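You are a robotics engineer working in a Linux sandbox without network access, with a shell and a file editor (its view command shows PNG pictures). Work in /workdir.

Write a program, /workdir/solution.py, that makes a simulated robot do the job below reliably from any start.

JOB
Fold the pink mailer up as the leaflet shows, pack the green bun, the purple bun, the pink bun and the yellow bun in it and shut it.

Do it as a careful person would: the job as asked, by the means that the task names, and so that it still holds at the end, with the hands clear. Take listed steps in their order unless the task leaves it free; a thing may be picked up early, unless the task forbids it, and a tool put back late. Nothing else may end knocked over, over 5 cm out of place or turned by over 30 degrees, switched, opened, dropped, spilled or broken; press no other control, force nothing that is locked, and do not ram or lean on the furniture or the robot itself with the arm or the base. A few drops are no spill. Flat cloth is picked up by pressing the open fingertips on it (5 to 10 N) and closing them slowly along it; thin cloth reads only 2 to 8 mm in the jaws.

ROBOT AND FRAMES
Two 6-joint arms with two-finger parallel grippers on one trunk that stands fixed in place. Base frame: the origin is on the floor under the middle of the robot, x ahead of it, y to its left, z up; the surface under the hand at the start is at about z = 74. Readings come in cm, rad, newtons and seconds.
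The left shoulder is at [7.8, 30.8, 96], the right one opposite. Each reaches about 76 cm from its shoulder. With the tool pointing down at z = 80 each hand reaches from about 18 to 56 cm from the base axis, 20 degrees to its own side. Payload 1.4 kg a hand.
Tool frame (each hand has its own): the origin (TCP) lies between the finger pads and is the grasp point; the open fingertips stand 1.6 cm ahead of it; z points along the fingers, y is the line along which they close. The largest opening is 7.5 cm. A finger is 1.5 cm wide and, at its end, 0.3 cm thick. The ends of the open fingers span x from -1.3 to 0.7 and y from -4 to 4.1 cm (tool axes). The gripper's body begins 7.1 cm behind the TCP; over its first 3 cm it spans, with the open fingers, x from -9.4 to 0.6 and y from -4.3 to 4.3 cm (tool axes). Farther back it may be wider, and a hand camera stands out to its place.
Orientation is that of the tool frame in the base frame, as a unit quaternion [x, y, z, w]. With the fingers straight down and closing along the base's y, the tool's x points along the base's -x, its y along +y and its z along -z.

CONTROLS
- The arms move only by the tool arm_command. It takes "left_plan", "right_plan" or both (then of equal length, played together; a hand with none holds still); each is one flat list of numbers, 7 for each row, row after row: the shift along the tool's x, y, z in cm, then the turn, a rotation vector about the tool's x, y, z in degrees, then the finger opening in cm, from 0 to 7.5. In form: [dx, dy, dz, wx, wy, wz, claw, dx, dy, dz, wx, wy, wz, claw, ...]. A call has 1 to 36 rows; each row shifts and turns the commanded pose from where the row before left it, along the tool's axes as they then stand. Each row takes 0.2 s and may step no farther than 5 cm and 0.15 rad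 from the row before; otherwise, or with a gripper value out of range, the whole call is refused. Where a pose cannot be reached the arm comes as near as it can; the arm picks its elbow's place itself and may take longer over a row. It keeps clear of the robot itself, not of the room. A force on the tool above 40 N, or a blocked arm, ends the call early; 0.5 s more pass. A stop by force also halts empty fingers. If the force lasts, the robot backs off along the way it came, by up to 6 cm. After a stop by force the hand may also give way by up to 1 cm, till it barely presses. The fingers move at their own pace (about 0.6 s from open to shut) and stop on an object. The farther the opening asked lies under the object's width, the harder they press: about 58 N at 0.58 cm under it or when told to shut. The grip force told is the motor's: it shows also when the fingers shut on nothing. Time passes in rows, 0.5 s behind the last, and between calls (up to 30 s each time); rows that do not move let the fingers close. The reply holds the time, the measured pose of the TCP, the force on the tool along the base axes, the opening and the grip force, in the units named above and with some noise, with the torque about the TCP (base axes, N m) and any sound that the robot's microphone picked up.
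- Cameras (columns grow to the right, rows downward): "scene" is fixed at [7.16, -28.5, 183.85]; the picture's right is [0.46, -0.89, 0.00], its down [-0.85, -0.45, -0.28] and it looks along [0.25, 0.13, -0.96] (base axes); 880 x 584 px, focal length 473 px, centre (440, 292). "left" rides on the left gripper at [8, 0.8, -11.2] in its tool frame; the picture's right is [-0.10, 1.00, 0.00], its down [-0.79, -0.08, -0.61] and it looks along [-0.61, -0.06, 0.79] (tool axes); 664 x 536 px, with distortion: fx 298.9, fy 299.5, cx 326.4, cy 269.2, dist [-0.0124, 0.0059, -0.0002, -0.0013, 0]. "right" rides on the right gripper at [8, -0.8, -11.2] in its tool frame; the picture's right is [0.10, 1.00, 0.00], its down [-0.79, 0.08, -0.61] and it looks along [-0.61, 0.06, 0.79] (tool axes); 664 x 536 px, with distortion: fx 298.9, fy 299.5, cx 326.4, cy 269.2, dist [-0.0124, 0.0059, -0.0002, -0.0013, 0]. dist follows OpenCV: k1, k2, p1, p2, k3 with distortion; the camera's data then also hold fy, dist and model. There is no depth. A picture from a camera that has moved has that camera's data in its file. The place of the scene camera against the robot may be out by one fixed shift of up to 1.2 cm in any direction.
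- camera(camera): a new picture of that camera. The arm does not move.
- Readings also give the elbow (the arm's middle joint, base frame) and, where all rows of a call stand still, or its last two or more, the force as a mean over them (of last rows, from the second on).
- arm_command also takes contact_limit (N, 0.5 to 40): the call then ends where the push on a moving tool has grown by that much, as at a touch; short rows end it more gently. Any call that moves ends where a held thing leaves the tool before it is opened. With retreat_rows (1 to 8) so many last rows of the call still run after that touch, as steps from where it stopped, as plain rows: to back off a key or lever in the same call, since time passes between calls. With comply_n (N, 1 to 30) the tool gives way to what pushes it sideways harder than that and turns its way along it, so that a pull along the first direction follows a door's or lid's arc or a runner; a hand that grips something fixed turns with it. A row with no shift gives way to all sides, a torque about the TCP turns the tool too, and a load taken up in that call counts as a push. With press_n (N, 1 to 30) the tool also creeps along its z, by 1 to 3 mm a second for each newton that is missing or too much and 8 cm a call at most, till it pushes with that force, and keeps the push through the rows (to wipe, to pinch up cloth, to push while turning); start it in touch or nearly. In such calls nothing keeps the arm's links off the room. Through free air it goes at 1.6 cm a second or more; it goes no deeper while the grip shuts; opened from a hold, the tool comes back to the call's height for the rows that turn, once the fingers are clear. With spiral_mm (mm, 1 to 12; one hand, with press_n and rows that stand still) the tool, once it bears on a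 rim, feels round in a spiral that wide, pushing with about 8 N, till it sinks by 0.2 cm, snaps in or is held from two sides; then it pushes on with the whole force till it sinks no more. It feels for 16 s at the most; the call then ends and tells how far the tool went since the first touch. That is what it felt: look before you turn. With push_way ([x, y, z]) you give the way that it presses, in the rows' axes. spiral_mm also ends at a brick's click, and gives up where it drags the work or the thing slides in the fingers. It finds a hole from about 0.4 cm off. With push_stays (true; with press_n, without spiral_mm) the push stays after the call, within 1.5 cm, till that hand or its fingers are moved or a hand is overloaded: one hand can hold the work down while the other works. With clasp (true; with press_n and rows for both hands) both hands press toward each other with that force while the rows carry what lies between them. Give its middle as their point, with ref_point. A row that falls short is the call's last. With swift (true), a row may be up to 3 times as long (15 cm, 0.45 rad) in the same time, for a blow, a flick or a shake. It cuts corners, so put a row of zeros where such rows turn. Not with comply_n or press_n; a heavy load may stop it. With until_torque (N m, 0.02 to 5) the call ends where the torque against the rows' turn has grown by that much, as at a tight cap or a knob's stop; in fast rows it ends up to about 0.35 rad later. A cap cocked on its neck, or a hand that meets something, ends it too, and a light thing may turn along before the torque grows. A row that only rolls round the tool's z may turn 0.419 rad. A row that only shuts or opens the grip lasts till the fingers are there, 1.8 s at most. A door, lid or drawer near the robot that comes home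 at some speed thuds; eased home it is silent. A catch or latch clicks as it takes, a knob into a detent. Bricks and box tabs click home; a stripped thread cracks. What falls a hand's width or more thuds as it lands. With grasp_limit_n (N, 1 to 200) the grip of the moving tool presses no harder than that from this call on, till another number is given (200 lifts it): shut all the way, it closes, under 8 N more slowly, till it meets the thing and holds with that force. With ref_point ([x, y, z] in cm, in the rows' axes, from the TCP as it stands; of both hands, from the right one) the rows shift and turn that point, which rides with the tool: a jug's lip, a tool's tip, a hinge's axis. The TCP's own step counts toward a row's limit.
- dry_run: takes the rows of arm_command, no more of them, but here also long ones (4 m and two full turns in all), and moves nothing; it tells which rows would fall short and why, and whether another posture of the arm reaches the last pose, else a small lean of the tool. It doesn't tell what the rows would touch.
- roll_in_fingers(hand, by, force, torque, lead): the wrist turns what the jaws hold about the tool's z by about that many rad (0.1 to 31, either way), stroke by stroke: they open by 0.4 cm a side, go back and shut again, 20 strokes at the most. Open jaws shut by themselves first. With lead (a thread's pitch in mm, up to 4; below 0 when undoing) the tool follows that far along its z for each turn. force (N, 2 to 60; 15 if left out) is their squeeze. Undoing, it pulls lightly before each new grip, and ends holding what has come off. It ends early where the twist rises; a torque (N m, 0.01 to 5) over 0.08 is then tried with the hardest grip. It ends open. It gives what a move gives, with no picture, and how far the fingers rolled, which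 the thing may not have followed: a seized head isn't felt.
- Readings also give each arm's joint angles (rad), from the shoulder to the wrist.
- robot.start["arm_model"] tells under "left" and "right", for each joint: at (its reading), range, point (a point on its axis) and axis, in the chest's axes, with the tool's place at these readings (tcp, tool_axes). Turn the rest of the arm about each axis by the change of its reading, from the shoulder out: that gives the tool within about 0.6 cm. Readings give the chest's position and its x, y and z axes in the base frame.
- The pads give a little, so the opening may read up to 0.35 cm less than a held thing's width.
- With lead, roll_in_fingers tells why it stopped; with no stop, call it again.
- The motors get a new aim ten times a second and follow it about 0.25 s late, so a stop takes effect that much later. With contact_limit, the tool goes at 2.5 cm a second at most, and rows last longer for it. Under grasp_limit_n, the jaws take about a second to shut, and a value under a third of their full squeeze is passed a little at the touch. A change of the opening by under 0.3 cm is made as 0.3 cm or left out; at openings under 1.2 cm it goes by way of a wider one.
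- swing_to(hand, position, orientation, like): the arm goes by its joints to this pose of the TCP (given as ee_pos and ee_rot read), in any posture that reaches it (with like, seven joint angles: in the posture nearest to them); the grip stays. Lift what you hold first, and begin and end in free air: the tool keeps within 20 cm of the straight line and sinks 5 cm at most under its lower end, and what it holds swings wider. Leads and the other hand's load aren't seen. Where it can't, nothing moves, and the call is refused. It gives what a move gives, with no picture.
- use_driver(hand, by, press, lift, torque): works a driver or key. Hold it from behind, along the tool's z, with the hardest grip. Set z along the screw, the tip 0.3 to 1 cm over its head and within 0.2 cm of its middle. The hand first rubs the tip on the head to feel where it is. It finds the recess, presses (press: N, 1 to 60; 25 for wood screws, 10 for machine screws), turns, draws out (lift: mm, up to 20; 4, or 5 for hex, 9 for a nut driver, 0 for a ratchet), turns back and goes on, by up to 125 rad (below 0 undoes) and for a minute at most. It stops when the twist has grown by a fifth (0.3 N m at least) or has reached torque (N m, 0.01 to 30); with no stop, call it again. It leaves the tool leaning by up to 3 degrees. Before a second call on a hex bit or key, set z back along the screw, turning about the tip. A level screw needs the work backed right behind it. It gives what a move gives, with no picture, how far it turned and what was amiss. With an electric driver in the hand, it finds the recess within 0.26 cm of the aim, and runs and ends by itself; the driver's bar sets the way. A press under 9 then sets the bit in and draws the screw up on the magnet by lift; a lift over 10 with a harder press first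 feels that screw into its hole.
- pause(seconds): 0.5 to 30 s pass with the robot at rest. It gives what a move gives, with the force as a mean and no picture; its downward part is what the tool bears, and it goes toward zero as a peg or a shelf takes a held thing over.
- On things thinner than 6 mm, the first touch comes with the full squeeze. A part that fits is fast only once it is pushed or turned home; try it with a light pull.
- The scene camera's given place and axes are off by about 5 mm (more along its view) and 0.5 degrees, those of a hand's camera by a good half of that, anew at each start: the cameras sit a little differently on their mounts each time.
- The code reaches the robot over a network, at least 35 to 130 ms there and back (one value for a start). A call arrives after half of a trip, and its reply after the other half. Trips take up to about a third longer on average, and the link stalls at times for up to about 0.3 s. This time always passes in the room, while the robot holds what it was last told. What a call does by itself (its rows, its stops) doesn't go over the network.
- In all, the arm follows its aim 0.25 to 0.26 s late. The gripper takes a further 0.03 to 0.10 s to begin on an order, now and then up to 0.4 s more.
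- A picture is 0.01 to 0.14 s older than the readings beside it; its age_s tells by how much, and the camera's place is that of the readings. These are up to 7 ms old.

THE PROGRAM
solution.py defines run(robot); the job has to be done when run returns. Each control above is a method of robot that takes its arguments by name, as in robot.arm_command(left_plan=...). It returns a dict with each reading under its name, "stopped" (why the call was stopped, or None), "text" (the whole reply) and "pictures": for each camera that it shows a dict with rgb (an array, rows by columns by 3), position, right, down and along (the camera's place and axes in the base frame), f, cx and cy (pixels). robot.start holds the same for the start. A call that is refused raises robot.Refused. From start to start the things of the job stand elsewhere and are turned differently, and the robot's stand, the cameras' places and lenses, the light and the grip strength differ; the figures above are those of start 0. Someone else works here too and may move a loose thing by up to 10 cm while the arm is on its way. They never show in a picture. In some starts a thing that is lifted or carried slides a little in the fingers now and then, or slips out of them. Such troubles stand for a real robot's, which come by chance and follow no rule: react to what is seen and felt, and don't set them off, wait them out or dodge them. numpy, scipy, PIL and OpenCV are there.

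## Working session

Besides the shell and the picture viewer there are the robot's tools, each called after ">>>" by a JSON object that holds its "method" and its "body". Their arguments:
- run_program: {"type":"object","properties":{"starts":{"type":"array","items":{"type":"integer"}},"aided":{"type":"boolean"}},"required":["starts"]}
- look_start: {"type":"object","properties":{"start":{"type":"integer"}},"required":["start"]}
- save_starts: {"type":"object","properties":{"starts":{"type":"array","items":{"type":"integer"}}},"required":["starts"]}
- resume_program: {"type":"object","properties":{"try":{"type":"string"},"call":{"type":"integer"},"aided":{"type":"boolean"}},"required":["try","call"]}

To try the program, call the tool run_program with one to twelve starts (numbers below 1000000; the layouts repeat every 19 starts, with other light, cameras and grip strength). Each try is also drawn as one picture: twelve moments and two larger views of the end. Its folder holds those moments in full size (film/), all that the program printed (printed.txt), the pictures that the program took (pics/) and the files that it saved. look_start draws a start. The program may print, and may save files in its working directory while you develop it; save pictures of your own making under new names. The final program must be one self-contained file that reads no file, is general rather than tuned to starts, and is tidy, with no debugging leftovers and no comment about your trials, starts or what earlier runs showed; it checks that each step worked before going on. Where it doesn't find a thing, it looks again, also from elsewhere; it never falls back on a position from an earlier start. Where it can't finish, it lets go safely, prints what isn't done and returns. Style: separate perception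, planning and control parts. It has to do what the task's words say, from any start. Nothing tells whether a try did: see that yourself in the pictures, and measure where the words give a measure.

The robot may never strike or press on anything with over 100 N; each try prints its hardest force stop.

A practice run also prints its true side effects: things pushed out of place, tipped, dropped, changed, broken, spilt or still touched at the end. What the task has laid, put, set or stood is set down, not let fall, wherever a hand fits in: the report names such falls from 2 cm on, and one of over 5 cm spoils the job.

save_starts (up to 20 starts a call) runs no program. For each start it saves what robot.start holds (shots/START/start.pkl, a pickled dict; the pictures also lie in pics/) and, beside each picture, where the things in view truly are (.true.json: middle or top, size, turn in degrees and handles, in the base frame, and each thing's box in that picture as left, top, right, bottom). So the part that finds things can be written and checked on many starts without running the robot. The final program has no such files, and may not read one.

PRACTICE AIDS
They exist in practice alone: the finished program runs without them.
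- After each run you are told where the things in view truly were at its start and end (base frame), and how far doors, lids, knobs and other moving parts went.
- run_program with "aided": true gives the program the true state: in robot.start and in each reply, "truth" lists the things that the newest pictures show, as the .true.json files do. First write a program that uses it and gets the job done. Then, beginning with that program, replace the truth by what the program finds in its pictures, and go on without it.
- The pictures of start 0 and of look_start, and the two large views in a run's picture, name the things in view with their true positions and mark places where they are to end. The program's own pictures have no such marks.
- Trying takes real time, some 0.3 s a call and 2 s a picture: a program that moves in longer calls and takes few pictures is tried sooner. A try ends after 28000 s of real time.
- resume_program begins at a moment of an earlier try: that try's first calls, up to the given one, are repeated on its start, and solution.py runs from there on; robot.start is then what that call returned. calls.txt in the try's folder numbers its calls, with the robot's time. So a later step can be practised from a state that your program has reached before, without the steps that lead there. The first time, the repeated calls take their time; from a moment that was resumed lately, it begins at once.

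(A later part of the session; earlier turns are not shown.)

```bash
cd /workdir; d=$(ls -d runs/* | tail -1); grep -v '^cal' $d/log.txt
```

```text
t182 #90 see r 37.24 -0.83 -1.9 moved [ 0.12 -0.09 -0.13] share 0.72/66 f=82 b=78 rbe=3 | (38.6 -1.0 -2) bw=78.9 fw=82.0 rbe=1.7 riw=0.9 rwt=1.0
t185 #92 pinch 0.24 r p -6.0 -9.4 5.2 e -0.14 -0.06 0.26 r 0.1 0.1 0.1 F -0 -0 2 | (38.6 -1.0 -2) bw=78.7 fw=81.2 rbe=1.7 riw=0.9 rwt=1.0
t186 #93 led w 0.24 r p -6.0 -9.4 5.2 e -0.14 -0.06 0.26 r 0.1 0.1 0.1 F -0 -0 3 | (38.6 -1.0 -2) bw=78.7 fw=81.3 rbe=1.7 riw=0.9 rwt=1.0
stand [37.24 -0.83 -1.9 ] [36.24 -0.83  1.1 ] 1.50
t187 #94 led w 0.24 r p -5.7 -9.2 5.3 e 0.19 0.10 0.17 r 0.3 -0.7 -0.4 F 2 2 0 | (38.1 -0.9 0) bw=78.4 fw=80.5 rbe=1.7 riw=0.9 rwt=1.0
t188 #95 led w 0.24 r p -5.8 -9.3 5.1 e 0.12 0.02 0.62 r 0.3 -0.7 -0.2 F -3 -2 16 | (38.0 -0.9 1) bw=78.3 fw=80.4 rbe=1.7 riw=0.9 rwt=1.0
t192 #97 see l 36.81 -0.60 0.9 moved [ 0.57  0.21 -0.24] share 0.77/115 f=81 b=78 | (38.0 -0.8 1) fw=80.5 lbe=-0.9 lwt=1.2 rbe=1.7 rwt=1.0
t197 #98 ear pushed l p 2.3 10.6 3.6 e -0.42 0.14 -0.18 r 0.4 0.4 -0.6 F -1 1 -1 | (38.0 -0.8 1) bw=74.7 fw=80.5 lbe=141.7 lfe=-1.0 lwt=1.2 rwt=1.0
t198 #100 ear insisted l p 2.8 10.5 3.8 e -0.34 0.16 -0.25 r 0.3 0.1 -0.5 F -1 1 2 | (38.0 -0.8 1) bw=70.9 fw=80.5 lbe=148.0 lfe=-1.0 lwt=1.2
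t207 #103 see l 36.80 -0.47 0.9 moved [-0.01  0.13  0.06] share 0.83/136 f=81 b=71 lbe=87 | (38.1 -0.8 1) fw=80.4 lbe=86.8 lfe=-1.0 lwt=1.1 rwt=1.0
best pose left 0 1.50
t212 #105 led w 0.24 r p -6.2 -9.4 5.2 e -0.21 -0.12 0.22 r -0.1 0.2 0.1 F -2 -3 7 | (38.1 -0.8 1) bw=70.9 fw=80.6 rbe=1.7 riw=0.9 rwt=1.0
stand [36.8  -0.47  0.93] [37.8  -0.47 -2.07] 1.50
t213 #106 led w 0.24 r p -6.2 -9.3 5.2 e -0.24 -0.01 0.14 r -0.1 0.1 0.5 F -1 -1 7 | (38.9 -0.6 -2) bw=70.8 fw=80.7 rbe=1.8 riw=0.9 rwt=1.0
t214 #107 led w 0.24 r p -6.2 -9.4 5.1 e -0.22 -0.15 0.58 r -0.3 0.1 0.5 F -4 -4 26 | (38.9 -0.6 -2) bw=70.8 fw=80.5 rbe=1.8 riw=0.9 rwt=1.0
t217 #109 see l 37.67 -0.28 -1.5 moved [-0.13  0.19  0.61] share 0.77/136 f=80 b=71 lbe=87 | (39.0 -0.6 -2) fw=80.5 lbe=86.8 lfe=-1.0 lwt=1.1 rbe=1.8 riw=0.9
t222 #110 ear pushed l p -3.3 11.3 3.6 e 0.32 0.26 -0.17 r 1.2 -0.9 0.4 F 1 1 1 | (39.3 -0.7 -3) fw=80.0 lbe=86.8 lfe=147.5 lwt=1.1 rbe=1.8
t224 #113 ear insisted l p -3.6 11.1 3.8 e 0.29 0.33 -0.33 r 1.0 -1.0 0.2 F 1 1 -1 | (39.3 -0.7 -3) fw=79.9 lbe=86.8 lfe=155.4 lwt=1.1 rbe=1.8 rwt=1.0
t233 #116 see l 38.03 -0.37 -2.8 moved [ 0.36 -0.08 -1.33] share 0.76/147 f=80 b=71 lfe=91 lbe=87 | (39.4 -0.7 -3) fw=79.7 lbe=86.8 lfe=91.1 lwt=1.1 rbe=1.8 riw=0.9
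== checkpoint ears1 call 116 t 233.40 (39.4 -0.7 -3) fw=79.7 lbe=86.8 lfe=91.1 lwt=1.1 rbe=1.8 riw=0.9
best pose left 0 1.50
t238 #118 led w 0.24 r p -6.1 -9.5 5.2 e -0.11 -0.16 0.19 r -0.3 -0.2 -0.0 F -2 -3 5 | (39.4 -0.6 -3) bw=70.8 fw=79.8 lfe=91.1 rbe=1.8 riw=0.9
best pose right 0 1.50
t243 #122 see l 37.99 -0.37 -2.7 moved [-0.04 -0.    0.07] share 0.70/132 f=79 b=71 lfe=91 lbe=87 | (39.4 -0.6 -3) bw=70.8 fw=79.8 lbe=86.8 lfe=91.1 lwt=1.1
t246 #124 pinch 0.20 l p -6.4 9.5 4.9 e -0.27 0.23 -0.06 r 0.2 -0.3 -0.4 F 0 0 1 | (39.3 -0.6 -3) bw=70.7 fw=78.0 lbe=86.7 lfe=91.1 lwt=1.1
t247 #125 led w 0.20 l p -6.3 9.5 4.9 e -0.26 0.23 -0.07 r 0.2 -0.3 -0.2 F -0 1 2 | (39.3 -0.6 -3) bw=70.7 fw=78.0 lbe=86.7 lfe=91.1 lwt=1.1
stand [37.99  0.37  2.72] [35.99  0.37  5.72] 1.50
t249 #126 led w 0.20 l p -6.1 9.4 4.9 e -0.02 0.09 -0.12 r 0.2 -0.5 0.5 F 2 -1 -1 | (37.7 -0.7 -5) bw=70.7 fw=77.8 lbe=86.7 lfe=91.1 lwt=1.1
t249 #127 led w 0.20 l p -6.2 9.4 4.8 e -0.11 0.09 0.35 r 0.2 -0.5 0.5 F -2 3 16 | (37.7 -0.7 -5) bw=70.7 fw=77.7 lbe=86.7 lfe=91.1 lwt=1.1
t253 #129 see r 36.29 -0.54 -5.1 moved [ 0.31 -0.14  0.67] share 0.74/87 f=78 b=70 lfe=91 lbe=87 | (37.7 -0.7 -5) fw=77.7 lbe=86.7 lfe=91.1 lwt=1.1 rbe=1.8 riw=0.9 rwt=1.0
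t258 #130 ear pushed r p 2.7 -10.6 3.9 e -0.33 -0.16 -0.15 r -0.1 0.4 0.4 F -0 -0 -1 | (37.7 -0.7 -5) bw=72.7 fw=77.7 lbe=86.7 lfe=91.1 lwt=1.1 rbe=142.0 rwt=1.0
t259 #132 ear insisted r p 3.2 -10.4 4.0 e -0.25 -0.13 -0.11 r -0.1 0.2 0.5 F -2 -0 1 | (37.7 -0.7 -5) bw=69.6 fw=77.6 lbe=86.7 lfe=91.1 rbe=147.4 rwt=1.0
t268 #135 see r 36.41 -0.63 -5.1 moved [ 0.13 -0.08 -0.02] share 0.85/119 f=78 b=69 lfe=91 lbe=86 rbe=87 | (37.7 -0.7 -5) fw=77.6 lbe=86.7 lfe=91.1 rbe=86.3 riw=0.9 rwt=0.9
best pose right 0 1.50
t272 #137 led w 0.20 l p -6.4 9.5 4.9 e -0.23 0.23 -0.01 r 0.2 0.1 -0.1 F 2 -1 -1 | (37.7 -0.9 -5) bw=69.6 fw=77.2 lbe=86.7 lfe=91.1 lwt=1.1
stand [36.41  0.63  5.07] [38.41  0.63 -0.93] 1.50
t274 #138 led w 0.20 l p -6.5 9.3 5.0 e -0.33 0.02 -0.03 r 0.0 0.1 -0.5 F -1 1 0 | (39.5 -1.2 0 tilt1) bw=69.6 fw=76.6 lbe=86.7 lfe=91.1 lwt=1.1
t275 #139 led w 0.20 l p -6.5 9.4 4.8 e -0.29 0.14 0.36 r 0.3 -0.1 -0.3 F -4 5 15 | (39.5 -1.2 0) bw=69.6 fw=77.1 lbe=86.7 lfe=91.1 lwt=1.1
t278 #141 see r 38.27 -1.08 -0.5 moved [-0.15 -0.44 -1.39] share 0.73/123 f=77 b=70 lfe=91 lbe=86 rbe=86 | (39.5 -1.2 0) fw=77.1 lbe=86.7 lfe=91.1 lwt=1.1 rbe=86.3 riw=0.8 rwt=0.9
t283 #142 ear pushed r p -3.4 -11.3 3.8 e 0.38 -0.17 -0.10 r -1.1 -0.9 -0.5 F 0 -2 1 | (40.0 -1.0 2) fw=76.5 lbe=86.7 lfe=91.1 lwt=1.1 rbe=86.3 rfe=151.0 riw=0.8 rwt=0.9
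t284 #144 ear insisted r p -3.7 -11.1 3.8 e 0.38 -0.22 -0.21 r -0.9 -0.9 -0.4 F 2 -0 -0 | (40.0 -1.0 2) fw=76.5 lbe=86.7 lfe=91.0 lwt=1.1 rbe=86.3 rfe=159.5 riw=0.8 rwt=0.9
t293 #147 see r 38.75 -0.93 1.6 moved [0.49 0.15 2.07] share 0.77/140 f=76 b=70 lfe=91 lbe=86 rfe=94 rbe=87 | (40.0 -1.1 2) fw=76.4 lbe=86.7 lfe=91.0 lwt=1.0 rbe=86.3 rfe=94.3 riw=0.8 rwt=0.9
best pose right 0 1.50
== checkpoint ears2 call 148 t 296.70 (40.0 -1.1 2) bw=69.6 fw=76.4 lbe=86.7 lfe=91.0 lwt=1.0 rfe=94.3
t297 #149 led w 0.20 l p -6.6 9.5 4.9 e -0.24 0.15 -0.03 r 0.1 0.4 0.0 F -1 2 -1 | (40.0 -1.2 2) bw=69.6 fw=76.1 lbe=86.7 lfe=91.0 lwt=1.0 rfe=94.2
stand [38.75  0.93 -1.6 ] [38.75  0.93 -1.6 ] 1.50
t298 #150 led w 0.20 l p -6.5 9.5 4.9 e -0.19 0.16 -0.10 r 0.2 0.4 0.1 F 1 0 1 | (40.1 -1.3 2) bw=69.6 fw=76.0 lbe=86.7 lfe=91.0 lwt=1.0 rfe=94.2
t299 #151 led w 0.20 l p -6.6 9.5 4.8 e -0.25 0.17 0.35 r 0.3 0.3 0.0 F -5 5 16 | (40.1 -1.3 2) bw=69.6 fw=76.0 lbe=86.7 lfe=91.0 lwt=1.0 rfe=94.2
t301 #152 led w 0.20 l p -4.2 9.3 8.1 e 0.02 0.01 -0.13 r 0.2 -0.2 -0.0 F -2 1 0 | (40.5 -1.6 1 tilt17) bw=69.6 fw=76.6 lbe=86.7 lfe=91.0 lwt=1.0 rfe=94.2
t304 #154 see r 39.41 -0.82 -0.3 moved [ 0.66  0.1  -1.87] share 0.48/160 b=18 f=77 b=70 t=-4 lfe=91 lbe=86 rfe=96 rbe=86 | (40.5 -1.6 1 tilt17) bw=69.6 fw=76.6 lbe=86.7 lfe=91.0 lwt=1.0 riw=0.8 rwt=0.9
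t309 #158 led w 0.20 l p -5.9 9.4 4.8 e 0.38 0.11 0.36 r 0.2 -1.5 0.3 F -1 -1 11 | (40.8 -1.4 2) fw=74.0 lbe=86.7 lfe=91.0 lwt=1.0 rbe=86.2 rfe=94.2 riw=7.0 row=13.5 rwt=7.8
t309 #159 under r p -3.9 -24.8 3.7 e 0.07 -0.10 -0.23 r -0.3 -0.4 0.2 F -0 0 -1 | (40.8 -1.4 2) fw=74.0 lbe=86.7 lfe=91.0 lwt=1.0 rbe=86.2 rfe=94.2 riw=7.0 row=13.6 rwt=7.8
t314 #161 upright r p -1.4 -12.8 7.6 e 0.10 -0.05 0.39 r 0.3 -1.0 0.3 F 0 -5 3 | (41.0 -1.3 2) fw=73.6 lbe=86.7 lfe=91.0 rbe=112.5 rfe=123.1 riw=12.3 row=97.2 rwt=21.7
== checkpoint up1 call 161 t 314.30 (41.0 -1.3 2) fw=73.6 lbe=86.7 lfe=91.0 rbe=112.5 rfe=123.1 riw=12.3 row=97.2 rwt=21.7
t316 #163 rolled 95 w 4.32 r p -1.3 -11.8 6.8 e 0.24 0.01 0.26 r 0.8 -0.5 -0.1 F -0 -1 1 | (41.0 -1.3 2) fw=73.6 lbe=86.7 lfe=91.0 rbe=122.2 rfe=137.7 riw=11.3 row=99.9 rwt=68.5
  !! call 164 ['stopped in row 6 (right hand): the held thing left the tool; the commanded pose is now the measured one']
Traceback (most recent call last):
  File "solution.py", line 1701, in run
    try: f(robot)
         ~^^^^^^^
  File "solution.py", line 1732, in run
    job.roll_end('right'); save(job,'roll1')
    ~~~~~~~~~~~~^^^^^^^^^
  File "solution.py", line 1646, in roll_end
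    rig.follow(hand, [roll_row(hand, self.mailer, a) for a in rolled], step=0.7)
    ~~~~~~~~~~^^^^^^^^^^^^^^^^^^^^^^^^^^^^^^^^^^^^^^^^^^^^^^^^^^^^^^^^^^^^^^^^^^
  File "solution.py", line 1264, in follow
    self.play({hand: fine}, **options)
    ~~~~~~~~~^^^^^^^^^^^^^^^^^^^^^^^^^
  File "solution.py", line 1239, in play
    raise Setback("the arm was stopped: %s" % self.state["stopped"])
solmod.Setback: the arm was stopped: stopped in row 6 (right hand): the held thing left the tool; the commanded pose is now the measured one
```

```bash
cd /workdir/dev; ls; wc -l src/*; cat x1.py; ls ../runs | tail -5; ls ../runs/033_start10 ../runs/033_start10/pics | head -120
```

```text
__pycache__
build.sh
cal1.py
cal2.py
cal3.py
cal4.py
devtail.py
e1.py
e10.py
e2.py
e3.py
e4.py
e5.py
e6.py
e7.py
e8.py
e9.py
env.sh
ex1.py
ex2.py
ex3.py
ex4.py
fake.py
fit2_011_start10.pkl
fit2_011_start13.pkl
fit_011_start10.pkl
fit_011_start13.pkl
flat.py
fz.py
kin.py
layouts.pkl
mont.py
sol.py
src
util.py
vis.py
x1.py
xlib.py
  114 src/00_geometry.py
  120 src/10_arm.py
  135 src/20_mailer.py
  175 src/30_vision.py
  197 src/32_track.py
   50 src/33_things.py
  168 src/35_room.py
  186 src/37_plan.py
  132 src/40_control.py
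  374 src/60_job.py
 1651 total
@guarded
def run(robot):
    job=load(robot,'032_start10','walls')
    g=job.steady('right'); job.fold_ear(g,'back'); job.stand_by('left'); job.fold_ear(g,'front'); save(job,'ears1')
    job.stand_by('left'); job.release(g); g=job.steady('left'); job.fold_ear(g,'back'); job.stand_by('right'); job.fold_ear(g,'front'); job.stand_by('right'); save(job,'ears2')
    job.raise_end(g); save(job,'up1')
    job.roll_end('right'); save(job,'roll1')
    job.let_go('right',3.5,6); job.observe(['right'],[]); 
029_start10
030_start10
031_start10
032_start10
033_start10
../runs/033_start10:
calls.txt
ck_ears1.pkl
ck_ears2.pkl
ck_up1.pkl
film
film.png
fit_090_right.jpg
fit_097_left.jpg
fit_103_left.jpg
fit_109_left.jpg
fit_116_left.jpg
fit_122_left.jpg
fit_129_right.jpg
fit_135_right.jpg
fit_141_right.jpg
fit_147_right.jpg
fit_154_right.jpg
log.txt
obs_090.pkl
obs_097.pkl
obs_103.pkl
obs_109.pkl
obs_116.pkl
obs_122.pkl
obs_129.pkl
obs_135.pkl
obs_141.pkl
obs_147.pkl
obs_154.pkl
pics
printed.txt
solution.py

../runs/033_start10/pics:
118_scene.json
118_scene.png
120_right.json
120_right.png
128_left.json
128_left.png
131_left.json
131_left.png
135_left.json
135_left.png
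142_left.json
142_left.png
146_left.json
146_left.png
150_left.json
150_left.png
157_left.json
157_left.png
164_right.json
164_right.png
168_right.json
168_right.png
171_right.json
171_right.png
178_right.json
178_right.png
181_right.json
181_right.png
185_right.json
185_right.png
192_right.json
192_right.png
195_right.json
195_right.png
198_right.json
198_right.png
200_right.json
200_right.png
202_right.json
202_right.png
```

```bash
cd /workdir/dev; cat src/00_geometry* src/10_arm* src/20_mailer*
```

```text
"""Fold a roll-end mailer, pack four buns in it and shut it (cm, degrees unless said)."""
import itertools

import cv2
import numpy as np
from scipy.ndimage import map_coordinates
from scipy.optimize import least_squares
from scipy.sparse.csgraph import dijkstra
from scipy.spatial import ConvexHull, cKDTree
from scipy.spatial.transform import Rotation

HANDS = ("left", "right")
SIDE = {"left": 1, "right": -1}
OTHER = {"left": "right", "right": "left"}
TABLE = 74.0


class Unfinished(Exception):
    """The job cannot be brought to its end."""


class Setback(Exception):
    """A move went wrong; its step may be tried again."""


# ======================================================================== geometry

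def sind(a):
    return np.sin(np.radians(a))


def cosd(a):
    return np.cos(np.radians(a))


def unit(v):
    v = np.asarray(v, float)
    return v / np.linalg.norm(v)


def shift(x, y, z):
    m = np.eye(4)
    m[:3, 3] = x, y, z
    return m


def spin(axis, rad):
    """Turn about the x (0), y (1) or z (2) axis."""
    m = np.eye(4)
    j, k = (axis + 1) % 3, (axis + 2) % 3
    m[j, j] = m[k, k] = np.cos(rad)
    m[k, j] = np.sin(rad)
    m[j, k] = -m[k, j]
    return m


def turn(axis, degrees):
    return spin("xyz".index(axis), np.radians(degrees))


def twist(x):
    """Pose from a shift and a rotation vector in degrees."""
    m = shift(*x[:3])
    m[:3, :3] = cv2.Rodrigues(np.radians(np.asarray(x[3:6], float)))[0]
    return m


def untwist(m):
    return np.r_[m[:3, 3], Rotation.from_matrix(m[:3, :3]).as_rotvec(degrees=True)]


def inverse(m):
    out = np.eye(4)
    out[:3, :3] = m[:3, :3].T
    out[:3, 3] = -m[:3, :3].T @ m[:3, 3]
    return out


def apply(m, points):
    return np.asarray(points, float) @ m[:3, :3].T + m[:3, 3]


def aim(z, x):
    """Orientation with its z along z and its x as near to x as can be."""
    z = unit(z)
    x = unit(np.asarray(x, float) - z * np.dot(x, z))
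    m = np.eye(4)
    m[:3, :3] = np.stack([x, np.cross(z, x), z], 1)
    return m


def place(point, attitude, spot=(0, 0, 0)):
    """Tool pose that brings the tool's own point `spot` to `point`."""
    return shift(*point) @ attitude @ shift(*(-np.asarray(spot, float)))


def blend(a, b, s):
    m = a @ twist(np.r_[0, 0, 0, untwist(inverse(a) @ b)[3:] * s])
    m[:3, 3] = a[:3, 3] * (1 - s) + b[:3, 3] * s
    return m


def block(xs, ys, zs):
    return np.array([(x, y, z) for x in xs for y in ys for z in zs], float)


def on_table(x, y, yaw):
    return shift(x, y, TABLE) @ turn("z", yaw)


def yaw_of(m):
    return np.degrees(np.arctan2(m[1, 0], m[0, 0]))


# ======================================================================== model of the arm

JOINT_LOW = np.array([-2.583, -1.536, 0.55, -1.536, 0.035, -2.059])
JOINT_HIGH = np.array([3.019, 2.059, 3.054, 1.536, 3.107, 2.059])
WRIST_TO_TCP = (4.4, 0.0, 16.63)
TIP = 1.6


def arm_foot(hand):
    return shift(6, 30 * SIDE[hand], 96)


def arm_frames(hand, q):
    """Frames of the six joints and of the tool."""
    s = SIDE[hand]
    frames = [arm_foot(hand) @ spin(2, -s * q[0])]
    for offset, axis, angle in (((2, 0, 0), 1, q[1]), ((0, 0, 26.4), 1, q[2]), ((-6, 0, 24.5), 1, q[3]),
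                                ((0, 0, 7.4), 0, s * (np.pi / 2 - q[4])), ((0, 0, 0), 2, -s * q[5])):
        frames.append(frames[-1] @ shift(*offset) @ spin(axis, angle))
    return frames + [frames[-1] @ shift(*WRIST_TO_TCP)]


def arm_joints(hand, pose):
    """Joint angles for a tool pose, or None if it is too far."""
    s = SIDE[hand]
    wrist = pose[:3, 3] - pose[:3, :3] @ WRIST_TO_TCP - arm_foot(hand)[:3, 3]
    heading = np.arctan2(wrist[1], wrist[0])
    local = spin(2, -heading)[:3, :3] @ pose[:3, :3]
    pitch = np.arctan2(local[0, 2], local[2, 2]) % (2 * np.pi)
    swing = -np.arcsin(np.clip(local[1, 2], -1, 1))
    rest = (spin(1, pitch) @ spin(0, swing))[:3, :3].T @ local
    out = np.hypot(wrist[0], wrist[1]) - 2 - 7.4 * np.sin(pitch)
    up = wrist[2] - 7.4 * np.cos(pitch)
    upper, fore, crank = 26.4, np.hypot(6, 24.5), np.arctan2(6, 24.5)
    cosine = (out * out + up * up - upper ** 2 - fore ** 2) / (2 * upper * fore)
    if abs(cosine) > 1:
        return None
    bend = np.arccos(cosine)
    lift = np.arctan2(out, up) - np.arctan2(fore * np.sin(bend), upper + fore * np.cos(bend))
    return np.array([-s * heading, lift, bend + crank, pitch - lift - bend - crank,
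                     np.pi / 2 - s * swing, -s * np.arctan2(rest[1, 0], rest[0, 0])])


def wrist_load(hand, q):
    """Torque (N m) of the hand's weight on the two tilting joints of the wrist."""
    f = arm_frames(hand, q)
    centre = apply(f[5], (0, 0, 6))
    return np.array([np.cross(centre - f[i][:3, 3], (0, 0, -0.11)) @ axis
                     for i, axis in ((3, f[3][:3, 1]), (4, -SIDE[hand] * f[4][:3, 0]))])


class Calibration:
    """Relates the pose that an arm reads to the pose that its tool and camera truly have.

    Unknowns: six joint offsets, the arm's foot (6), the camera's mount (6), the wrist's sag (2).
    """
    MEAN = np.r_[np.zeros(18), 0.5, 0.5]
    SPREAD = np.r_[0.3, 0.6, 0.6, 4, 3, 3, 2, 1, 1, 0.3, 0.7, 0.3, 0.35, 0.35, 0.35, 0.25, 0.25, 0.25, 0.2, 0.2]

    def __init__(self, hand, mount):
        self.hand = hand
        self.nominal_mount = mount
        self.x = self.MEAN.copy()
        self.views = []
        self.fingertips = None

    def _joint_error(self, q, x):
        error = x[:6].copy()
        error[3:5] += x[18:20] * wrist_load(self.hand, q)
        return np.radians(error)

    def _foot(self, x):
        foot = arm_foot(self.hand)
        return foot @ twist(x[6:12]) @ inverse(foot)

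    def mount(self, x=None):
        x = self.x if x is None else x
        return shift(*x[12:15]) @ self.nominal_mount @ twist(np.r_[0, 0, 0, x[15:18]])

    def _tool(self, q, x):
        return self._foot(x) @ arm_frames(self.hand, q + self._joint_error(q, x))[-1]

    def frames(self, q):
        """The true frames of the joints and the tool at these readings."""
        return self._foot(self.x) @ np.array(arm_frames(self.hand, q + self._joint_error(q, self.x)))

    def true(self, read):
        q = arm_joints(self.hand, read)
        return read if q is None else self._tool(q, self.x)

    def joints_for(self, pose):
        """The joint readings at which the tool truly has this pose."""
        q = arm_joints(self.hand, inverse(self._foot(self.x)) @ pose)
        return None if q is None else q - self._joint_error(q - np.radians(self.x[:6]), self.x)

    def read_for(self, pose):
        q = self.joints_for(pose)
        return pose if q is None else arm_frames(self.hand, q)[-1]

    def add(self, read, camera, covariance):
        """Take in a camera pose found in a picture, with its covariance in the camera's axes."""
        floor = np.diag([0.04, 0.04, 0.04, 0.08, 0.08, 0.08]) ** 2
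        weight = np.linalg.cholesky(np.linalg.inv(covariance + floor)).T
        self.views.append((arm_joints(self.hand, read), inverse(camera), weight))
        self.solve()

    def solve(self):
        def residual(x):
            mount = self.mount(x)
            parts = [w @ untwist(found @ self._tool(q, x) @ mount) for q, found, w in self.views]
            if self.fingertips is not None:
                tips, seen = self.fingertips
                local = apply(inverse(mount), tips)
                parts.append((local[:, :2] / local[:, 2:] - seen).ravel() / 0.003)
            return np.concatenate(parts + [(x - self.MEAN) / self.SPREAD])

        self.x = least_squares(residual, self.x, loss="soft_l1", f_scale=2.0, x_scale=self.SPREAD,
                               ftol=1e-4, max_nfev=20).x


# ======================================================================== model of the mailer
# The mailer's frame: origin on the table under the base's middle, x toward the lid, y to the left.

CARD = 0.3
HALF_DEPTH = 5.15
HALF_LENGTH = 12.84
WALL = 6.28
HALF_OUTLINE = np.array([
    (27.05, 0), (27.05, 9.23), (26.86, 10.0), (26.42, 10.63), (25.76, 11.06), (25.01, 11.25), (21.41, 11.25),
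    (21.41, 11.75), (20.74, 11.76), (18.85, 17.1), (15.9, 17.1), (14.19, 15.87), (12.77, 14.44), (11.97, 13.07),
    (11.69, 11.8), (11.44, 11.8), (11.44, 12.55), (11.23, 12.55), (11.08, 14.77), (9.64, 17.25), (5.88, 17.25),
    (5.48, 16.87), (5.47, 12.55), (5.28, 12.55), (5.3, 19.19), (4.88, 19.19), (4.88, 19.82), (4.58, 25.94),
    (1.06, 25.94), (0.85, 26.2), (-0.85, 26.2), (-1.06, 25.94), (-4.58, 25.94), (-4.88, 19.82), (-4.88, 19.19),
    (-5.3, 19.19), (-5.28, 12.55), (-5.47, 12.55), (-5.48, 16.87), (-5.88, 17.25), (-9.64, 17.25),
    (-11.08, 14.77), (-11.23, 12.55), (-11.42, 12.55), (-11.42, 1.09), (-10.95, 0.99), (-10.65, 0.76),
    (-10.43, 0.45), (-10.33, 0)])
OUTLINE = np.vstack([HALF_OUTLINE, HALF_OUTLINE[-2:0:-1] * (1, -1)])
SLOTS = [np.array([(-1.08, 11.98), (1.08, 11.98), (1.08, 12.42), (-1.08, 12.42)]) * (1, s) for s in (1, -1)]


class FlatBlank:
    """Signed distance (below 0 inside) to the outline of the flat blank."""
    DOTS, ORIGIN = 20, np.array([30.0, 40.0])

    def __init__(self):
        solid = np.zeros((80 * self.DOTS, 80 * self.DOTS), np.uint8)
        for polygon, value in [(OUTLINE, 1)] + [(slot, 0) for slot in SLOTS]:
            corners = np.round((polygon + self.ORIGIN)[:, ::-1] * self.DOTS * 16).astype(np.int32)
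            cv2.fillPoly(solid, [corners], value, shift=4)
        inside, outside = (cv2.distanceTransform(m, cv2.DIST_L2, cv2.DIST_MASK_PRECISE) for m in (solid, 1 - solid))
        self.field = np.where(solid, 1 - inside, outside) / self.DOTS

    def distance(self, points):
        cells = (np.asarray(points)[..., :2] + self.ORIGIN) * self.DOTS
        return map_coordinates(self.field, [cells[..., 0], cells[..., 1]], order=1, mode="nearest")


BLANK = FlatBlank()


def _panels():
    """Each panel's outline, and its hinge: parent, the way it lies out when flat, how far out its crease is."""
    def whole(half):
        return np.vstack([half, np.array(half)[::-1] * (1, -1)])

    rim = HALF_OUTLINE
    shapes = {"base": whole([(5.15, HALF_LENGTH), (-5.15, HALF_LENGTH)]),
              "front": whole([(-5.15, 12.5), (-11.42, 12.5), *rim[-5:-1]]),
              "back": whole([(11.43, 12.5), (5.15, 12.5)]),
              "lid": whole([(21.41, 11.7), (11.43, 11.7)]),
              "tuck": whole(rim[1:7])}
    hinges = {"front": ("base", (-1, 0), HALF_DEPTH), "back": ("base", (1, 0), HALF_DEPTH),
              "lid": ("back", (1, 0), 11.43), "tuck": ("lid", (1, 0), 21.41)}
    for side, s in SIDE.items():
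        for name, parent, far, shape in (
                ("front ear", "front", 12.5, rim[17:23] * (-1, 1)), ("back ear", "back", 12.5, rim[17:23]),
                ("wing", "lid", 11.7, rim[8:15]),
                ("outer", "base", HALF_LENGTH, [(5.3, HALF_LENGTH), (5.3, 19.14), (-5.3, 19.14), (-5.3, HALF_LENGTH)]),
                ("top", side + " outer", 19.14, [(4.88, 19.14), (4.88, 19.8), (-4.88, 19.8), (-4.88, 19.14)]),
                ("inner", side + " top", 19.8, rim[26:34])):
            shapes[side + " " + name] = np.array(shape) * (1, s)
            hinges[side + " " + name] = (parent, (0, s), far)
    return shapes, hinges


SHAPES, HINGES = _panels()


def along_rim(polygon, spacing):
    """Evenly spread points on a polygon's sides, with the direction of the side at each."""
    points, ways = [], []
    for a, b in zip(polygon, np.roll(polygon, -1, axis=0)):
        count = max(1, int(round(np.linalg.norm(b - a) / spacing)))
        points += [a + (b - a) * (i + 0.5) / count for i in range(count)]
        ways += [unit(b - a)] * count
    return np.array(points), np.array(ways)


def _dots(polygon):
    low, high = polygon.min(0), polygon.max(0)
    grid = [(x, y) for x in np.arange(low[0] + 0.6, high[0], 1.2) for y in np.arange(low[1] + 0.6, high[1], 1.2)
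            if cv2.pointPolygonTest(polygon.astype(np.float32), (x, y), False) > 0]
    flat = np.vstack([polygon, along_rim(polygon, 0.7)[0], np.reshape(grid, (-1, 2))])
    return np.c_[flat, np.full(len(flat), CARD / 2)]


DOTS = {name: _dots(polygon) for name, polygon in SHAPES.items()}


def crease(name, angle):
    """How a panel is moved against its parent when it is folded by this angle."""
    _, (x, y), far = HINGES[name]
    centre = np.array([x * far, y * far, CARD / 2])
    m = spin(0, np.radians(y * angle)) if y else spin(1, np.radians(-x * angle))
    m[:3, 3] = centre - m[:3, :3] @ centre
    return m


def lineage(name):
    """A panel and all those by which it hangs on the base."""
    return [name] + (lineage(HINGES[name][0]) if name in HINGES else [])


class Mailer:
    """Where the mailer stands and how far each crease is folded. The base's angle is its tilt about the back crease."""

    def __init__(self, pose, angles=None):
        self.pose = pose
        self.angles = dict(dict.fromkeys(SHAPES, 0.0), **(angles or {}))
        self._frames = {"base": pose @ shift(HALF_DEPTH, 0, 0) @ turn("y", self.angles["base"]) @ shift(-HALF_DEPTH, 0, 0)}

    def folded(self, changes):
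        return Mailer(self.pose, dict(self.angles, **changes))

    def moved(self, pose):
        return Mailer(pose, self.angles)

    def frame(self, name):
        """Takes a panel's points from the flat blank to the base frame."""
        if name not in self._frames:
            self._frames[name] = self.frame(HINGES[name][0]) @ crease(name, self.angles[name])
        return self._frames[name]

    def frames(self):
        return np.array([self.frame(name) for name in SHAPES])

    def dots(self, without=()):
        """Points all over the card."""
        return np.vstack([apply(self.frame(name), DOTS[name]) for name in SHAPES if name not in without])


BUN, BUN_HEIGHT = 4.8, 4.0
BUN_DOTS = block(np.linspace(-BUN / 2, BUN / 2, 5), np.linspace(-BUN / 2, BUN / 2, 5), np.linspace(0.3, BUN_HEIGHT, 4))
```

```bash
cd /workdir/dev; cat src/37_plan*
```

```text
# ======================================================================== planning: holds and places

def rest_after(peak):
    """The angle to which a crease springs back after it has been held at this one."""
    return 0.625 * (peak - 6)


def between(a, b, count):
    """States of the mailer from just after a up to b."""
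    return [Mailer(blend(a.pose, b.pose, s), {n: a.angles[n] + s * (b.angles[n] - a.angles[n]) for n in SHAPES})
            for s in np.arange(1, count + 1) / count]


def mirrored(hand, x, y, yaw):
    """A place on the table that is given for the right hand."""
    return on_table(x, -SIDE[hand] * y, -SIDE[hand] * yaw)


class Grip:
    """A hand's hold on both faces of a flap, given on the flat blank for the right hand."""

    def __init__(self, hand, panel, point, way, camera_way):
        flip = np.array([1, -SIDE[hand], 1])
        self.hand, self.panel = hand, panel
        self.local = place(flip * (*point, CARD / 2), aim(flip * (*way, 0), flip * (*camera_way, 0)))

    def pose(self, mailer):
        return mailer.frame(self.panel) @ self.local


def ear_grip(hand, wall, slant=38, high=4.25, out=3.5):
    """From the side, slanting down toward the wall's crease, with the camera on that crease's side."""
    x = 1 if wall == "back" else -1
    return Grip(hand, "%s %s ear" % (hand, wall), (x * (HALF_DEPTH + high), -12.5 - out), (-x * sind(slant), cosd(slant)), (-x, 0))


def wall_grip(hand):
    """From above on the front wall, toward the hand's own end."""
    return Grip(hand, "front", (-HALF_DEPTH - 4.9, -9.3), (cosd(10), sind(10)), (0, -1))


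def upright(hand, roll=0, forward=0, inward=0):
    """Tool pointing down, rolled so that its camera goes outward, with its tip leaning forward and inward."""
    s = SIDE[hand]
    return turn("x", -s * inward) @ turn("y", -forward) @ aim((0, 0, -1), (-cosd(roll), s * sind(roll), 0))


class World:
    """What is known of the things on the table, and how well a move would fit among them."""
    AMPLE = 1.5

    def __init__(self, cal):
        self.cal = cal
        self.mailer = None
        self.leaflet = np.zeros((0, 3))
        self.table_edge = 26.0
        self.buns = {}

    def things(self, without=()):
        return np.vstack([self.leaflet] + [apply(pose, BUN_DOTS) for name, pose in self.buns.items() if name not in without])

    def arm(self, hand, pose, width):
        q = self.cal[hand].joints_for(pose)
        return None if q is None else whole_arm_balls(self.cal[hand].frames(q), width)

    def hand_score(self, hand, mailer, pose, width=0.0, other_arm=None, touching=False, without=()):
        """About the least room (cm) that the arm has; ten degrees to a joint's end count as one cm."""
        q = self.cal[hand].joints_for(pose)
        margin = joint_margin(q)
        if margin < -10:
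            return margin / 10
        card = mailer.dots(without)
        card = card[apply(inverse(pose), card)[:, 2] < (-1.5 if touching else -0.5)]
        gaps = Room(self.cal[hand], np.vstack([card, self.things(without)]), other_arm).gaps(q, width)
        gaps["hand"] += 1.0
        gaps["table"] += 2.0 if touching else 0.5
        return min(self.AMPLE, margin / 10, *gaps.values())

    def reach_score(self, hand, mailer, poses):
        """The same for a hand whose room at the mailer itself doesn't depend on where that stands."""
        card, room, scores = mailer.dots()[::3], Room(self.cal[hand], self.things()), [self.AMPLE]
        for pose in poses:
            q = self.cal[hand].joints_for(pose)
            scores.append(joint_margin(q) / 10)
            if scores[-1] > -1:
                gaps = dict(room.gaps(q, 2.0), table=self.AMPLE)
                scores += [*gaps.values(), gap_to_balls(*arm_balls(self.cal[hand].frames(q)), card)]
        return min(scores)

    def stand_score(self, mailer):
        """The least room (cm) between the mailer and the other things or the table's edge."""
        dots = mailer.dots()[::2]
        base = apply(mailer.pose, DOTS["base"][:4])
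        near = cKDTree(self.things()).query(dots, distance_upper_bound=4)[0].min() - 1.0
        return min(self.AMPLE, near, PLATE.distance(dots).min(), base[:, 0].min() - self.table_edge + 1.5)

    def best_stand(self, hand, wish, score):
        """The place near the wished one (given for the right hand) that `score` likes best."""
        def rated(change):
            return score(mirrored(hand, *(np.array(wish) + change))) - 0.02 * np.linalg.norm(change * (1, 0.7, 0.4))

        change = np.zeros(3)
        for step in (4.0, 2.0, 2.0, 1.0, 1.0):
            steps = [np.array(s) * (1, 2, 3) * step for s in itertools.product((0, -1, 1), repeat=3) if np.abs(s).sum() < 3]
            change = max((change + s for s in steps), key=rated)
        note("stand", np.array(wish), np.array(wish) + change, "%.2f" % score(mirrored(hand, *(np.array(wish) + change))))  # DEV
        return mirrored(hand, *(np.array(wish) + change))

    def held_score(self, grip, states, approach=0.0):
        """Room for a hand that holds a flap through these states, and for its way to the first."""
        scores = [min(self.hand_score(grip.hand, m, grip.pose(m)), self.stand_score(m)) for m in states]
        if approach:
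            scores.append(self.hand_score(grip.hand, states[0], grip.pose(states[0]) @ shift(0, 0, -approach), 3.0))
        return min(scores)


POKE_WIDTH, POKE_LEAN, SCOOP_ANGLE, SCOOP_WIDTH = 5.0, 8.0, 48.0, 2.4


def poke_pose(hand, mailer, out, height):
    """The outer finger's tip beside the back ear's end, `out` from the ear's crease."""
    s = SIDE[hand]
    return mailer.pose @ place((7.9, s * (12.5 + out), height), upright(hand, inward=POKE_LEAN), (0, s * (POKE_WIDTH / 2 + PAD), TIP))


def scoop_poses(grip, mailer):
    """Beside the raised ear, and with the ear between the fingers."""
    pose = grip.pose(mailer.folded({grip.panel: SCOOP_ANGLE}))
    return shift(*mailer.pose[:3, :3] @ (0, 4 * SIDE[grip.hand], 0)) @ pose, pose


def lift_states(grip, mailer, peak):
    return [mailer.folded({"back": a, grip.panel: SCOOP_ANGLE - a / 5}) for a in (0, peak / 2, peak)]


EAR_PUSH = {"back": ((104, 50), (50, 50)), "front": ((55, 58), (70, 47))}
SHUT_TIPS = block((-1.3, 0.65), (-0.47, 0.47), [TIP])


def handed(hand, pose):
    """A pose that is given for the right hand, mirrored for the left."""
    flip = np.diag([1, -SIDE[hand], 1, 1])
    return flip @ pose @ flip


def ear_push_pose(hand, mailer, wall, angle):
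    """The shut fingertips on an ear's outer face, low down, with the ear folded by this angle."""
    ear, share = "%s %s ear" % (hand, wall), np.clip(angle / 150, 0, 1)
    heading, slope = (1 - share, share) @ np.array(EAR_PUSH[wall])
    attitude = mailer.pose @ handed(hand, turn("z", heading) @ aim((cosd(slope), 0, -sind(slope)), (0, 0, -1)) @ turn("z", 108))
    attitude[:3, 3] = 0
    frame, middle = mailer.folded({ear: angle}).frame(ear), SHUT_TIPS.mean(0)
    ahead = (apply(attitude, SHUT_TIPS - middle) @ frame[:3, 2]).max()
    spot = ((HALF_DEPTH + 2.0) * (1 if wall == "back" else -1), SIDE[hand] * (12.5 + 3.2), -ahead)
    return place(apply(frame, spot), attitude, middle)


def end_state(hand, mailer, outer, rolled):
    """The mailer with one end's outer wall raised and its inner wall rolled over by so much in all."""
    return mailer.folded({hand + " outer": outer, hand + " top": rolled / 2, hand + " inner": rolled / 2})


def end_push_row(hand, mailer, outer, rolled, reach, lean, along=-0.5):
    """The shut fingertips under the inner wall, `reach` beyond its crease."""
    s = SIDE[hand]
    point = apply(inverse(mailer.pose) @ end_state(hand, mailer, outer, rolled).frame(hand + " inner"), (along, s * (19.8 + reach), 0))
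    return mailer.pose @ place(point, upright(hand, 0, 28, lean), (-0.3, -s * 0.47, TIP)), 0.0


def roll_row(hand, mailer, rolled, reach=3.2, low=4.3, along=-0.5):
    """One fingertip on the inner wall and the other on the upright outer wall."""
    s = SIDE[hand]
    inner = apply(inverse(mailer.pose) @ end_state(hand, mailer, 90, rolled).frame(hand + " inner"), (along, s * (19.8 + reach), 0))
    inward, up = HALF_LENGTH - s * inner[1], max(inner[2] - low, 0)
    lean = np.degrees(np.arctan2(up, inward))
    span = np.hypot(inward, up) - 0.3 * sind(lean)
    return mailer.pose @ place(inner, upright(hand, 0, 28, lean), (-0.3, -s * (span / 2 + 0.3 * sind(lean)), TIP)), span


def watch_poses(hand, point):
    """Places from which the hand's camera has the point well in view."""
    for around, height, far in itertools.product((50, 70, 30, 90), (24, 30), (20, 14)):
        way = np.array([cosd(around), -SIDE[hand] * sind(around), 0])
        yield place(point - far * way + (0, 0, height), aim(0.45 * way + (0, 0, -1), -way))
```

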